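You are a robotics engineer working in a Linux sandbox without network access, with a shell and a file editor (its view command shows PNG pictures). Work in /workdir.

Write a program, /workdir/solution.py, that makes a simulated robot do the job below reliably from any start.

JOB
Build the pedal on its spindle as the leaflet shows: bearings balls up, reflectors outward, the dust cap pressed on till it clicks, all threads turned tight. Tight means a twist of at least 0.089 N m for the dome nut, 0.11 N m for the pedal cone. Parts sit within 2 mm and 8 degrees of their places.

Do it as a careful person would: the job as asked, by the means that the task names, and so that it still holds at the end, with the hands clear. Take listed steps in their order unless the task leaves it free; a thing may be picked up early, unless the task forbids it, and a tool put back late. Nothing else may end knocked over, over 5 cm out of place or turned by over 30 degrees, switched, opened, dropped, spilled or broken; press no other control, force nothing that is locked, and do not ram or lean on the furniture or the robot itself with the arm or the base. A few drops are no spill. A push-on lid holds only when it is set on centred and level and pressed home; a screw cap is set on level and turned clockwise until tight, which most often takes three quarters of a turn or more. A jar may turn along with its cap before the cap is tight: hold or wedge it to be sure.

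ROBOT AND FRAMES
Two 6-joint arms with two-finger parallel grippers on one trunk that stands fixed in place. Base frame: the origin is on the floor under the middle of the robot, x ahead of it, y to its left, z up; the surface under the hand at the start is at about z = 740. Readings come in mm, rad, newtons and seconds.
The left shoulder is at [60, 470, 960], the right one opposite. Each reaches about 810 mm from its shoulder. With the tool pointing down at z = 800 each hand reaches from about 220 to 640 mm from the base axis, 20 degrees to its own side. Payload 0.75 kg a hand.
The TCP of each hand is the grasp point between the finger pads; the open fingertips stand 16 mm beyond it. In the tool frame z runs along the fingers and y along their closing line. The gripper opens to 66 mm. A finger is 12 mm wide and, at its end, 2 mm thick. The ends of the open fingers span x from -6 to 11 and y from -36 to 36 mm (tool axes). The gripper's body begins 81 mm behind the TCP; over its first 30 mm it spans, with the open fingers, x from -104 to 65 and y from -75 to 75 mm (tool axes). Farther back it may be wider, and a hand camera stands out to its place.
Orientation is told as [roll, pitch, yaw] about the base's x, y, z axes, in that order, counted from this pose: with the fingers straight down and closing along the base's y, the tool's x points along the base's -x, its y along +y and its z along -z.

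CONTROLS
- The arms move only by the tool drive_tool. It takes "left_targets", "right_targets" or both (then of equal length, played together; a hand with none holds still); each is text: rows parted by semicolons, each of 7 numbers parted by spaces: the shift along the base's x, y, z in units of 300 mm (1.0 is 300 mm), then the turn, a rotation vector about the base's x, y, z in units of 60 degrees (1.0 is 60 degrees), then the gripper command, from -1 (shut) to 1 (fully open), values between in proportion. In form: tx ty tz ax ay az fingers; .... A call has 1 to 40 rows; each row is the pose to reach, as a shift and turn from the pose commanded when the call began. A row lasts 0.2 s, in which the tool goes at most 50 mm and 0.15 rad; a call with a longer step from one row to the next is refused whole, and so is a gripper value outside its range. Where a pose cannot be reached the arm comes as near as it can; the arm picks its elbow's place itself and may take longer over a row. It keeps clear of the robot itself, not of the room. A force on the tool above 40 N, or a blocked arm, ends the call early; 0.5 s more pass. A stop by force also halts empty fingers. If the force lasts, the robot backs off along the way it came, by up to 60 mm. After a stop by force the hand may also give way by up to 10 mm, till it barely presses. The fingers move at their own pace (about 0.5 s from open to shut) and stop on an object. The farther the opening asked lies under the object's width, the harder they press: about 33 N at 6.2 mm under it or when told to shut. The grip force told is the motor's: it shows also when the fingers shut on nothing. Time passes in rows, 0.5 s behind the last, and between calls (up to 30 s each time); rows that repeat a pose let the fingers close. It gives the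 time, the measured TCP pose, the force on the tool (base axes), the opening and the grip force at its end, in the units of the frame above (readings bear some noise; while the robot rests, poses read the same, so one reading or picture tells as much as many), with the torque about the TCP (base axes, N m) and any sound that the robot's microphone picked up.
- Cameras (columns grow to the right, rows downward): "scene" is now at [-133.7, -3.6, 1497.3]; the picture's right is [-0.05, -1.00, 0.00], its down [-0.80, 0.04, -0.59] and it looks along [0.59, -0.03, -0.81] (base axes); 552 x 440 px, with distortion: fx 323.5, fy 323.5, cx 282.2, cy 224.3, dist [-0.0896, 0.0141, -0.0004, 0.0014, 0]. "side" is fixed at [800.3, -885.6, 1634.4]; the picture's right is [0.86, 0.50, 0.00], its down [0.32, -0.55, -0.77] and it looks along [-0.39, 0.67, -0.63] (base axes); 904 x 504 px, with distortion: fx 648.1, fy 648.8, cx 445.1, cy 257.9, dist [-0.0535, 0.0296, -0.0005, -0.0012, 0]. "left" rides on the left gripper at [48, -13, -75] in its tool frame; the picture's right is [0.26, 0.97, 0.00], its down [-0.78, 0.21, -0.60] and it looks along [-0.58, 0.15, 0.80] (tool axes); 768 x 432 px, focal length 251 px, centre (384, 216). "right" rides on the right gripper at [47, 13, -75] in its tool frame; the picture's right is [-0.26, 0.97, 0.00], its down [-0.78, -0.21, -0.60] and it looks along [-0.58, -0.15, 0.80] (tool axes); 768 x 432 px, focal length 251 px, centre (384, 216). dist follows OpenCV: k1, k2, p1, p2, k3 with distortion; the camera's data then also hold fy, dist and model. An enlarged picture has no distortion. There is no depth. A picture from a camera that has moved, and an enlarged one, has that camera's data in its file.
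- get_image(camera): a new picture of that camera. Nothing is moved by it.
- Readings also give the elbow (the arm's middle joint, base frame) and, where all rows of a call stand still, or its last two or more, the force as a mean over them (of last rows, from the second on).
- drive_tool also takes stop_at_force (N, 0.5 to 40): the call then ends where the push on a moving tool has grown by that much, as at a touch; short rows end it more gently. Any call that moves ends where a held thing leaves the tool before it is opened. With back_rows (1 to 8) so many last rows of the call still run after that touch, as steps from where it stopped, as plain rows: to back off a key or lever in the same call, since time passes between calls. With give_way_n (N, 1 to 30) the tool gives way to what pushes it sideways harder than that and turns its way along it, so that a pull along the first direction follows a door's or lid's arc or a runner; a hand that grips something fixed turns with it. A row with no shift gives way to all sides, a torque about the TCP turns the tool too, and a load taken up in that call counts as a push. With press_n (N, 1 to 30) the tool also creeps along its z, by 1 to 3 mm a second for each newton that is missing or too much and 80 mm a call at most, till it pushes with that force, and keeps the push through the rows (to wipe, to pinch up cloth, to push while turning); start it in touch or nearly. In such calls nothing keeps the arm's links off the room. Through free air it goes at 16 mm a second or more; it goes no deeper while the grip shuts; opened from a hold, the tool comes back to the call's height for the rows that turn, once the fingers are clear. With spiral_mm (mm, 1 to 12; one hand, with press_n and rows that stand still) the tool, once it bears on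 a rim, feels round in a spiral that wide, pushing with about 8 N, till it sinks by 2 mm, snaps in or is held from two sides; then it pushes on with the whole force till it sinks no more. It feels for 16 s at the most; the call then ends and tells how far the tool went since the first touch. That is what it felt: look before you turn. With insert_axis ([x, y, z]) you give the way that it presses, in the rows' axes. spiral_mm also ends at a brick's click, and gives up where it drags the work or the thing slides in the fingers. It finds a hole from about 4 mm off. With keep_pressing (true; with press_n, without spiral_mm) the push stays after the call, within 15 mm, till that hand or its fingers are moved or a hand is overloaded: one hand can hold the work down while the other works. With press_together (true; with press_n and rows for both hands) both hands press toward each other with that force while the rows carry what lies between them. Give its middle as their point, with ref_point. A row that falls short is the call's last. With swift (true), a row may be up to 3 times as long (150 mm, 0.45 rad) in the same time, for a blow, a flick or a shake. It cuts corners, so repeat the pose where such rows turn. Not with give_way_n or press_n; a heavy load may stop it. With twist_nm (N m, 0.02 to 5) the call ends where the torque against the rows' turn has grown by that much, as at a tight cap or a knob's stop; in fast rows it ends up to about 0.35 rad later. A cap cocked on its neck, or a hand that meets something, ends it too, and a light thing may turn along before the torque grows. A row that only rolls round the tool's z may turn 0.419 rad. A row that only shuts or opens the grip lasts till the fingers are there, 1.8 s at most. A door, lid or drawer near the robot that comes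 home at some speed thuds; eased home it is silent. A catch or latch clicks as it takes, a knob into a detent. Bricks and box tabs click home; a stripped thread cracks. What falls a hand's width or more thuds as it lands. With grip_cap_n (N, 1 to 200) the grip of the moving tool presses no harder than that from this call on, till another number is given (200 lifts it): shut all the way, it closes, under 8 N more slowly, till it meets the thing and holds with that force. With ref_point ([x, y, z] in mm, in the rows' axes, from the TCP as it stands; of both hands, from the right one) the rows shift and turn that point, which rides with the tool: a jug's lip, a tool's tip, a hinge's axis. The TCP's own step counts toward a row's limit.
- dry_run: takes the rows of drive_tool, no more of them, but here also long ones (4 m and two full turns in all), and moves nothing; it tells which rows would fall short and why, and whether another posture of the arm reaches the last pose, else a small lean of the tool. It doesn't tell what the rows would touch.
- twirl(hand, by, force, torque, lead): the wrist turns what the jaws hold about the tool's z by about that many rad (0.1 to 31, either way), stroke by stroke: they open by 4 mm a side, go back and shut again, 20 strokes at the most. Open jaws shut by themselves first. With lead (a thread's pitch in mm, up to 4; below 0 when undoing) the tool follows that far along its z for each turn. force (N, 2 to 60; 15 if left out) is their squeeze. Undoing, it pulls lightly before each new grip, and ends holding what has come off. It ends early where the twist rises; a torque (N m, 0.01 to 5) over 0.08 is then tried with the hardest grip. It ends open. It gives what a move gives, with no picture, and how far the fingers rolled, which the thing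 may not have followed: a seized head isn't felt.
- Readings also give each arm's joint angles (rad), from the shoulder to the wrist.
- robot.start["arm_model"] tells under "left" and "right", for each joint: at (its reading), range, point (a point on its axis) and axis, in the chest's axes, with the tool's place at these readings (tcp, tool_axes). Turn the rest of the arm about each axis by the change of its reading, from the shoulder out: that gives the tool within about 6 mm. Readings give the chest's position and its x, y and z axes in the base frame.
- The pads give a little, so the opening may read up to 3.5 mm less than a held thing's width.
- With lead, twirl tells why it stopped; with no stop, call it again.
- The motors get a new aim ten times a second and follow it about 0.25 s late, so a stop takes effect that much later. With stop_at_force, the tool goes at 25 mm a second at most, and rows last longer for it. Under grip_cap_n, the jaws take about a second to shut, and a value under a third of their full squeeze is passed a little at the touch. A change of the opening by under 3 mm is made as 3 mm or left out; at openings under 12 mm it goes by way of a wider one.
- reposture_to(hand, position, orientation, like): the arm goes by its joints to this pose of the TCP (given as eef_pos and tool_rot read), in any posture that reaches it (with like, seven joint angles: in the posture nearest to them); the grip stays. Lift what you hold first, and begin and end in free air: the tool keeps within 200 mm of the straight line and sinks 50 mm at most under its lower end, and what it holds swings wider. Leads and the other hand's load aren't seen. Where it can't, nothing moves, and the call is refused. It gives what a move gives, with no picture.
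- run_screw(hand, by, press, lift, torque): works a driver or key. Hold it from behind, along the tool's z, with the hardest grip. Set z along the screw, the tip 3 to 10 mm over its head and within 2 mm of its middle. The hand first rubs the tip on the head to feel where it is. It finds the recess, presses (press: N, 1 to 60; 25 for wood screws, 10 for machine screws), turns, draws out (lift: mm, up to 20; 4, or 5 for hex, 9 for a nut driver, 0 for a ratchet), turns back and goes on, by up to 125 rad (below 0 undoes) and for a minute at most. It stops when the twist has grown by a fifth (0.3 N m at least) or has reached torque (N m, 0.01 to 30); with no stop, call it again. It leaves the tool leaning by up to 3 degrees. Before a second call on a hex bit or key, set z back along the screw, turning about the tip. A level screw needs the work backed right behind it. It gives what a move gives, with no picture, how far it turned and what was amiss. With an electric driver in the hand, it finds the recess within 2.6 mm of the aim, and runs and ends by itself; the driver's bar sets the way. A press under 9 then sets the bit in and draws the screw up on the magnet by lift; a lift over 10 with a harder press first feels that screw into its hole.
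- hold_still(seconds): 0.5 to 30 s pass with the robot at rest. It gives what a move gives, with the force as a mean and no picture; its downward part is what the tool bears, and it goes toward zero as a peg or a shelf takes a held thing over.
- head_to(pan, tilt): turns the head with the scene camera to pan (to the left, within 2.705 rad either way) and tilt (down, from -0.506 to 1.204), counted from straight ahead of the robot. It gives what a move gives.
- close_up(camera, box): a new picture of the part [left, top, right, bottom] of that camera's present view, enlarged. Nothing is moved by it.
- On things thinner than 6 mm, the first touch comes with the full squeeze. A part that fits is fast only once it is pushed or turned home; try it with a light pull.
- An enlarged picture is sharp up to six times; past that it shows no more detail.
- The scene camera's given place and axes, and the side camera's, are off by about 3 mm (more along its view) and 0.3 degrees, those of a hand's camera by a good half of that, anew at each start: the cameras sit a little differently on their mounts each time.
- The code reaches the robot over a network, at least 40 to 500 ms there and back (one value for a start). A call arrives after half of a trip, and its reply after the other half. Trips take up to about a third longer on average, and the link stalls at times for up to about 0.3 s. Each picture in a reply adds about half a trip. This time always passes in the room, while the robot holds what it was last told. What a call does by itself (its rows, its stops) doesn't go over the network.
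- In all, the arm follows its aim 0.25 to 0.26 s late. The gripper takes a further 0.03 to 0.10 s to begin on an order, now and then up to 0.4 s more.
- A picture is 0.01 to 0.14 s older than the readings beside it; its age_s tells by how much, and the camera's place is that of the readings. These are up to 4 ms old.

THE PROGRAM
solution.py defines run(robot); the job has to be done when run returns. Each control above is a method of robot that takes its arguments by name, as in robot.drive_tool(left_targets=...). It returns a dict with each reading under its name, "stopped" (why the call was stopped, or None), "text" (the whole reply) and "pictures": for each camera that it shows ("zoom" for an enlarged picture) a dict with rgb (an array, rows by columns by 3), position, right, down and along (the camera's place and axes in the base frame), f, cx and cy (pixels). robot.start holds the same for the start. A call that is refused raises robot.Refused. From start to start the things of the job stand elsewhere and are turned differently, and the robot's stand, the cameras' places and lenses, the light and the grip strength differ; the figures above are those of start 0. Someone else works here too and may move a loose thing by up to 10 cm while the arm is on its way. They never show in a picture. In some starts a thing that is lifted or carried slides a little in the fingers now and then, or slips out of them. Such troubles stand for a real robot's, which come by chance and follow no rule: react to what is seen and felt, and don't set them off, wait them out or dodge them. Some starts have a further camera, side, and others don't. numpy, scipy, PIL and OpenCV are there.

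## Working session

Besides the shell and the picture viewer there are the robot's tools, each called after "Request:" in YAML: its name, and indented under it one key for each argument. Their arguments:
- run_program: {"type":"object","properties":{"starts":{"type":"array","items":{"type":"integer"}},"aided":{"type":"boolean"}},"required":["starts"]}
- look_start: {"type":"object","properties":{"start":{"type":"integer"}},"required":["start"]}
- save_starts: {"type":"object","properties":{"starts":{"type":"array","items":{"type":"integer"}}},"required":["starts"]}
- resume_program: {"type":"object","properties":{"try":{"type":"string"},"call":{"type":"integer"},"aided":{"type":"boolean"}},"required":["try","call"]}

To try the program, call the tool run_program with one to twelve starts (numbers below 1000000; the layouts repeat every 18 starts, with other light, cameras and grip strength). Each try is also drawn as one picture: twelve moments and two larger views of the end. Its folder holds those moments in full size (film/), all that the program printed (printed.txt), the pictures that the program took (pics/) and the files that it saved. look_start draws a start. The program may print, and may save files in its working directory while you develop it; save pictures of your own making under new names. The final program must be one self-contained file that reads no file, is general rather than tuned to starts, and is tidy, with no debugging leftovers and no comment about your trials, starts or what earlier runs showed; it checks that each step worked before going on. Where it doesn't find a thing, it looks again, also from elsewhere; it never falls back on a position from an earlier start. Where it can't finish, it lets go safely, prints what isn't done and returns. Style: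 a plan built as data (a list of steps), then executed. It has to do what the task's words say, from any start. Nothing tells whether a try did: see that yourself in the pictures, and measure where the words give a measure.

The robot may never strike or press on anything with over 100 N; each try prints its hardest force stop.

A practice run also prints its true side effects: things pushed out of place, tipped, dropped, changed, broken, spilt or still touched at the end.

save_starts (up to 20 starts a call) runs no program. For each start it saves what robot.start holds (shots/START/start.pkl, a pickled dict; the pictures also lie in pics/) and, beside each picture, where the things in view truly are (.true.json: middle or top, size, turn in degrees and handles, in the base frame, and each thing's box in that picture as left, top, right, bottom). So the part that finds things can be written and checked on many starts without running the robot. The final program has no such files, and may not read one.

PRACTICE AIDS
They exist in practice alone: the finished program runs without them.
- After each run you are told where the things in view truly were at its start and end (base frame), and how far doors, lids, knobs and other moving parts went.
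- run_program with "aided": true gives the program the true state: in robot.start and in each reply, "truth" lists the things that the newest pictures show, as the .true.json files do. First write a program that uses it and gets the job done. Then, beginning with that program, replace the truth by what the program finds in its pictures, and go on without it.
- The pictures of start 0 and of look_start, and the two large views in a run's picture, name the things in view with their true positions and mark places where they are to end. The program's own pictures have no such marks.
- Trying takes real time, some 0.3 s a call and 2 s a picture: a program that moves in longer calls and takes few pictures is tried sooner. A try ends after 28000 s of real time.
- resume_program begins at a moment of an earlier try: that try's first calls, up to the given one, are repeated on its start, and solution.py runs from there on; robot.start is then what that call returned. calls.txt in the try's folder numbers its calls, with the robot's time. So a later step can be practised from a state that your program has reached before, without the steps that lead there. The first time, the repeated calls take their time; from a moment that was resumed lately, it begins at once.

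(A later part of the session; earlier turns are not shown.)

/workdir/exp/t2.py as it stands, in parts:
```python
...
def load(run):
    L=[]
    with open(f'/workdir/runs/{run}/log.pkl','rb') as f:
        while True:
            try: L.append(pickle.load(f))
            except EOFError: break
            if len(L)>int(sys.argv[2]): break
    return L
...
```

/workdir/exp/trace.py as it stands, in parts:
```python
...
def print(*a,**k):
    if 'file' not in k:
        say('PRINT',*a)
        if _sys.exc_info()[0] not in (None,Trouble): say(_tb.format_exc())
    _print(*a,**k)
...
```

View /workdir/v/m.png

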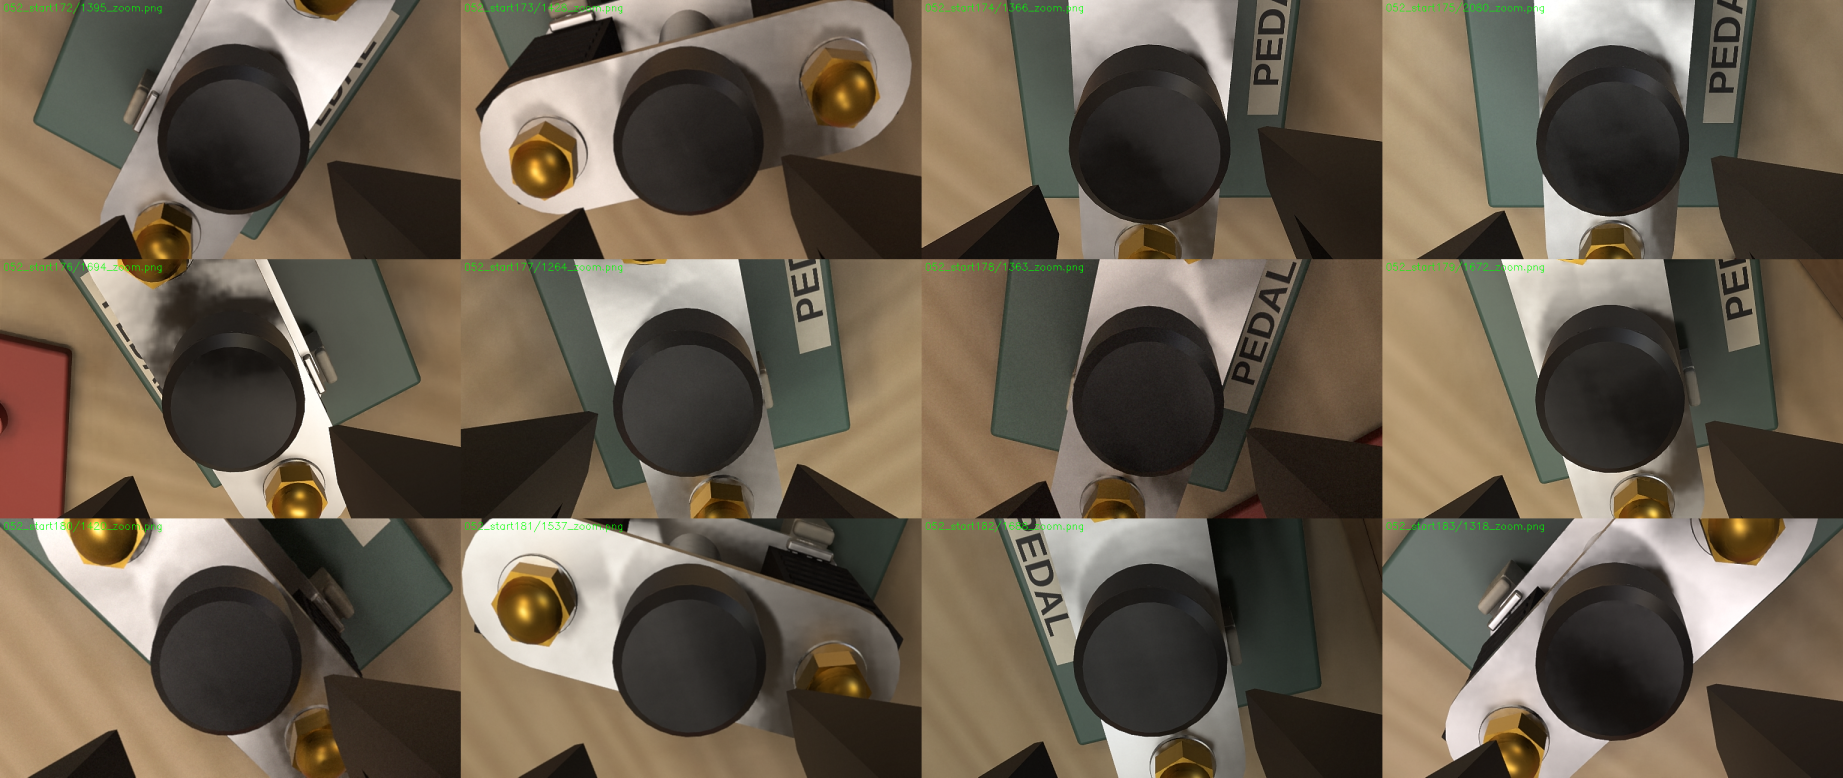

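```bash
cd /workdir && grep -n -i "jig" solution.py | cut -c1-200 | head -120; ls src; tail -n 110 solution.py
```

```text
3:Things are found by fitting models of their edges to the pictures. The two mats and the jig
428:def jig_shape(length=130.0, width=96.0, height=21.8):
618:JIG = Kind("jig", jig_shape(), [Grip((0, 0, 28.5), 21.2, 3.0)], HALF)
670:    seat: np.ndarray = None     # its pose on the jig, once it is fitted
1381:    """The level faces of the jig and the pedal, on which a part may land."""
1533:        self.head = self.jig = self.foreign = None
1541:        return [self.jig, *self.ground.mats]
1562:            raise Trouble("the jig and the two mats were not all found")
1573:        """Finds the jig, the mats and the leaflet, and by them corrects the head camera's pose."""
1575:        for shape, period in ((JIG.shape, HALF), (plain_mat, HALF), (plain_mat, HALF), (leaflet_shape(), WHOLE)):
1579:        for k, shapes in enumerate(([JIG.shape], dict(KIT), dict(KIT))):
1589:        jig, *mats, leaflet = (body.moved() for body in found)
1590:        if min(body.support for body in (jig, *mats)) < 0.5 or mats[0].shape is mats[1].shape:
1592:        self.head, self.ground, self.jig = whole.pose, Ground(mats), Part(jig.shape, jig.pose, name=JIG.name, kind=JIG)
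1606:            other = find(Ledges([self.jig, *self.fitted]), True, part.kind.sides)
1633:        """Finds the jig and the mats anew with the head camera; what they carry goes with them."""
1637:            riders = self.fitted if landmark is self.jig else near
1647:                raise Trouble("the jig or a mat was not found")
1658:        return min(guides, key=lambda part: abs(part.seat[0, 3] - step.x), default=self.jig)
1675:        aids += [part.moved(spread=doubt(0.3, 0.15, 0.2, 1)) for part in self.fitted if anchor is self.jig]
1699:        if part is self.jig:
1859:        """A cost that grows as the jig, seen past the fingers and the part, tells less about where the part is."""
1863:        points, _, normals, weights = sight.samples(self.bench.jig, lens, [part, *fingers])
2055:        """A straight slide of the jig to where the arms work better on it, or None."""
2056:        jig = self.part
2058:        studs = carry(jig.pose, [(-STUD_OFFSET, 0, 0), (STUD_OFFSET, 0, 0)]) + ways[:, None]
2063:        margins = self.bench.foreign.query(carry(jig.pose, box(94, 70, 0)) + ways[:, None])[0].min(1)
2065:        base = jig.cloud[jig.cloud[:, 2] < TABLE + 1][::2, :2]
2067:        at_first, takings = things.query(base)[0].min(), list(self.takings(jig.pose))
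2074:            goal = shifted(jig.pose, way)
2079:            return self.risk_on_table(move, jig.pose) + self.risk_on_table(move, move.goal)
2233:        pedal = [body.moved(inverse(arm.hand) @ body.pose) for body in (self.bench.jig, *self.bench.fitted)]
2291:    """Slides the jig along the table, by its collar, to where the arms work well on it."""
2295:            move = Planner(self.bench, self.bench.jig).towing()
2301:        jig = self.bench.jig
2302:        self.approach(jig, lambda: move)
2303:        self.grasp(jig)
2305:        start, hold = arm.hand, inverse(jig.pose) @ arm.hand
2313:        jig.pose = upright(*moved[:2, 3], TABLE, yaw_of(moved))
2348:        self.site = None        # the part's seat on the jig, turned as the hand brings it
2360:        self.part.pose, self.part.seat = self.bench.jig.pose @ self.site, self.site
2367:                self.approach(part, lambda: Planner(bench, part).next_move(bench.jig.pose @ step.seat, step.depth))
2374:                self.seat, self.site = self.move.goal, inverse(bench.jig.pose) @ self.move.goal
2387:            Planner(bench, part).next_move(bench.jig.pose @ step.seat, step.depth)
2401:        offset = (frame - self.bench.jig.pose @ self.step.seat)[:3, 3]
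2428:        if self.delivery and norm((part.place - bench.jig.place)[:2]) < 110 and self.seen_on():
2439:        self.move, self.seat, last = self.delivery, self.bench.jig.pose @ self.site, self.part.pose
2450:        sight = bench.look(arm, bench.jig, np.vstack([held.surroundings(6), around(held.place - 8 * UP, 20)]))
2452:        guide, self.seat = bench.guide(self.step), bench.jig.pose @ self.site
2453:        if guide is not bench.jig:
2454:            nominal = bench.jig.pose @ guide.seat
2537:        self.travel(raised(self.bench.jig.pose @ self.site, step.depth + 22) @ inverse(self.arm.load.pose))
2580:            self.bench.look(arm, self.bench.jig)
2582:        self.bench.look(arm, self.bench.jig, around(carry(arm.hand, tip), 25))
2595:        sight = bench.look(self.arm, bench.jig, part.surroundings(10 + height / 2))
2684:            seen = bench.refit(bench.look(arm, bench.jig, part.surroundings(10)), part, doubt(0.7, 1, 1, 5), 3)
2768:    x: float = 0.0          # its seat on the jig: along it,
2771:    guide: Kind = JIG       # what it goes on
2788:    Step("bring the jig within reach", Hauler),
2803:    Step("screw on the cone", Screwer, CONE, 0, 120.1, (SPINDLE,), JIG, 4.2, 0.28),
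10_geometry.py
20_shape.py
25_models.py
30_fit.py
40_arm.py
45_finding.py
50_bench.py
60_planning.py
70_skills.py
80_plan.py
        self.turns += (arm.q[5] - start) / WHOLE
        return resisted

    def tighten(self):
        """Turns on in small steps with the hardest grip, and tells whether the wrist then bears the twist it should."""
        arm, felt = self.arm, [0.1]
        wanted = max(self.step.twist - 0.01 * self.slips, LEAST_TWIST)
        arm.set_fingers(0, bearing=6)
        while len(felt) < 15 and self.holds_fast:
            arm.roll(np.clip(0.2 * (wanted - felt[-1]), 0.012, 0.035))
            felt.append(arm.twist)
            if np.mean(felt[-2:]) > wanted:
                return True
        if np.mean(felt[-5:]) > 0.9 * LEAST_TWIST:
            self.slips += 1
        return False

    def turn_home(self):
        """Turns the part until it has borne the twist in two grips running. Tells whether it did."""
        self.turns, borne = 0.0, 0
        for _ in range(28):
            self.taken_at = self.arm.told
            if self.holds_fast:
                borne = borne + 1 if (borne or self.stroke()) and self.offset[2] < 3 and self.tighten() else 0
            if borne == 2 or self.turns > self.step.turns + 1.7 and not borne:
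                break
            self.regrip()
        return borne == 2

    def take_off(self):
        """Lifts off a part that found no thread, and leaves it on the table to be turned over."""
        self.regrip()
        expect(self.arm.glide(raised(self.arm.hand, 25), 3, free=False))
        self.inspect()
        self.part.inverted = self.carrying
        self.unload()

    def finish(self):
        part = self.part
        if not self.turn_home():
            if part.kind.reversible and self.offset[2] < 3:
                self.take_off()
            raise Trouble(f"the {part.name} would not turn tight")
        self.release(self.loose)
        self.withdraw(25)
        if self.unseated(0) > 1.8:
            raise Trouble(f"the {part.name} is not in its seat")


# ---------------------------------------------------------------- the plan

@dataclass
class Gate:
    """An edge that a part must pass on its way down."""
    z: float                # above the table
    aim: float              # how near the part must be aimed there


@dataclass
class Step:
    title: str
    worker: type
    kind: Kind = None       # the part that is fitted
    x: float = 0.0          # its seat on the jig: along it,
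    z: float = 0.0          # and above the table
    gates: tuple = ()
    guide: Kind = JIG       # what it goes on
    turns: float = 0.0      # of its thread
    twist: float = 0.0      # N m at the wrist, which include the wrist's friction and that of the hand's side load

    @property
    def depth(self):
        return self.gates[0].z - self.z

    @property
    def seat(self):
        return upright(self.x, 0, self.z, HALF * (self.x < 0))


SPINDLE, SHOULDER, LIPS = Gate(129.0, 0.6), Gate(114.0, 0.3), Gate(46.7, 0.5)
STUD, SLOT, CUP = Gate(122.6, 0.4), Gate(110.3, 0.3), Gate(119.0, 0.3)
PLAN = [
    Step("find the parts", Surveyor),
    Step("bring the jig within reach", Hauler),
    Step("fit the seal", Fitter, SEAL, 0, 34.3, (SPINDLE, SHOULDER)),
    Step("fit the inner bearing", Fitter, BEARING, 0, 36.9, (SPINDLE, SHOULDER)),
    Step("fit the studded plate", Fitter, STUDDED_PLATE, 0, 42.0, (SPINDLE, SHOULDER, LIPS)),
    Step("fit the barrel", Fitter, BARREL, 0, 45.0, (SPINDLE, SHOULDER)),
    Step("fit the first tread block", Fitter, BLOCK, 32.0, 45.0, (STUD,), STUDDED_PLATE),
    Step("fit the second tread block", Fitter, BLOCK, -32.0, 45.0, (STUD,), STUDDED_PLATE),
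    Step("fit the first reflector", Fitter, REFLECTOR, 41.3, 51.0, (SLOT,), BLOCK),
    Step("fit the second reflector", Fitter, REFLECTOR, -41.3, 51.0, (SLOT,), BLOCK),
    Step("fit the outer plate", Fitter, OUTER_PLATE, 0, 111.0, (SPINDLE, STUD), STUDDED_PLATE),
    Step("fit the first washer", Fitter, WASHER, 32.0, 114.0, (STUD,), OUTER_PLATE),
    Step("fit the second washer", Fitter, WASHER, -32.0, 114.0, (STUD,), OUTER_PLATE),
    Step("screw on the first dome nut", Screwer, NUT, 32.0, 115.6, (STUD,), OUTER_PLATE, 6.5, 0.28),
    Step("screw on the second dome nut", Screwer, NUT, -32.0, 115.6, (STUD,), OUTER_PLATE, 6.5, 0.28),
    Step("fit the outer bearing", Fitter, BEARING, 0, 114.9, (SPINDLE, CUP)),
    Step("screw on the cone", Screwer, CONE, 0, 120.1, (SPINDLE,), JIG, 4.2, 0.28),
    Step("press on the dust cap", Snapper, CAP, 0, 114.8, (SPINDLE,)),
]


def run(robot):
    bench = Bench(robot)
    for count, step in enumerate(PLAN):
        if not step.worker(bench, step).carry_out():
            print("Not done: " + "; ".join(left.title for left in PLAN[count:]))
            return
    print("The pedal is built.")
```

```bash
cd /workdir && f=$(find shots -name '*scene*.true.json' | sort | head -n 1); echo $f; python3 - "$f" <<'E'
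import json,sys
d=json.load(open(sys.argv[1]))
t=d if isinstance(d,list) else next(v for v in d.values() if isinstance(v,list))
for x in t: print(json.dumps(x)[:200])
E
grep -n "LEAST_TWIST =" solution.py
cmp solution.py runs/052_start183/solution.py && echo unchanged
```

```text
shots/0/pics/000_scene.true.json
{"name": "pedal spindle", "centre": [371.0, -68.0, 805.0], "size": [130.0, 96.0, 129.0], "yaw": -86.0, "tilt": 0, "foot_top_z": [740.0, 869.0], "box": [271, 209, 322, 255]}
{"name": "blue seal", "centre": [313.0, -188.0, 758.0], "size": [24.0, 23.0, 3.0], "yaw": -95.0, "tilt": 0, "foot_top_z": [757.0, 760.0], "box": [337, 246, 347, 255]}
{"name": "pedal bearing", "centre": [308.0, -245.0, 760.0], "size": [21.0, 20.0, 5.0], "yaw": -95.0, "tilt": 0, "foot_top_z": [757.0, 762.0], "box": [359, 248, 368, 255]}
{"name": "studded end plate", "centre": [484.0, 87.0, 789.0], "size": [95.0, 31.0, 81.0], "yaw": -7.0, "tilt": 0, "foot_top_z": [749.0, 830.0], "box": [234, 181, 248, 221]}
{"name": "pedal barrel", "centre": [431.0, 136.0, 782.0], "size": [18.0, 17.0, 66.0], "yaw": 151.0, "tilt": 0, "foot_top_z": [749.0, 815.0], "box": [217, 206, 227, 222]}
{"name": "rubber tread block", "centre": [378.0, 132.0, 782.0], "size": [25.0, 24.0, 66.0], "yaw": 58.0, "tilt": 0, "foot_top_z": [749.0, 815.0], "box": [214, 219, 231, 242]}
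{"name": "amber reflector", "centre": [418.0, -334.0, 779.0], "size": [4.0, 13.0, 60.0], "yaw": -95.0, "tilt": 0, "foot_top_z": [749.0, 809.0], "box": [386, 205, 392, 219]}
{"name": "rubber tread block", "centre": [484.0, 163.0, 782.0], "size": [25.0, 24.0, 66.0], "yaw": -27.0, "tilt": 0, "foot_top_z": [749.0, 815.0], "box": [206, 190, 221, 211]}
{"name": "amber reflector", "centre": [413.0, -382.0, 779.0], "size": [4.0, 13.0, 60.0], "yaw": -95.0, "tilt": 0, "foot_top_z": [749.0, 809.0], "box": [402, 205, 409, 220]}
{"name": "outer end plate", "centre": [379.0, 280.0, 762.0], "size": [95.0, 31.0, 7.0], "yaw": -99.0, "tilt": 0, "foot_top_z": [759.0, 766.0], "box": [154, 232, 188, 243]}
{"name": "pedal washer", "centre": [303.0, -305.0, 759.0], "size": [16.0, 16.0, 2.0], "yaw": -95.0, "tilt": 0, "foot_top_z": [758.0, 760.0]}
{"name": "pedal washer", "centre": [298.0, -359.0, 759.0], "size": [16.0, 16.0, 2.0], "yaw": -95.0, "tilt": 0, "foot_top_z": [758.0, 760.0]}
{"name": "pedal bearing", "centre": [362.0, -305.0, 760.0], "size": [21.0, 20.0, 5.0], "yaw": -95.0, "tilt": 0, "foot_top_z": [757.0, 762.0], "box": [377, 231, 385, 237]}
{"name": "dome nut", "centre": [369.0, -272.0, 756.0], "size": [13.0, 15.0, 14.0], "yaw": -50.0, "tilt": 0, "foot_top_z": [749.0, 763.0], "box": [366, 231, 371, 236]}
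{"name": "dome nut", "centre": [376.0, -228.0, 756.0], "size": [13.0, 15.0, 14.0], "yaw": -180.0, "tilt": 0, "foot_top_z": [749.0, 763.0], "box": [349, 229, 355, 234]}
{"name": "pedal cone", "centre": [358.0, -175.0, 753.0], "size": [22.0, 21.0, 9.0], "yaw": 104.0, "tilt": 0, "foot_top_z": [749.0, 758.0], "box": [331, 234, 338, 242]}
2323:LEAST_TWIST = 0.22      # N m at the wrist: twice what the tightest thread must have
unchanged
```

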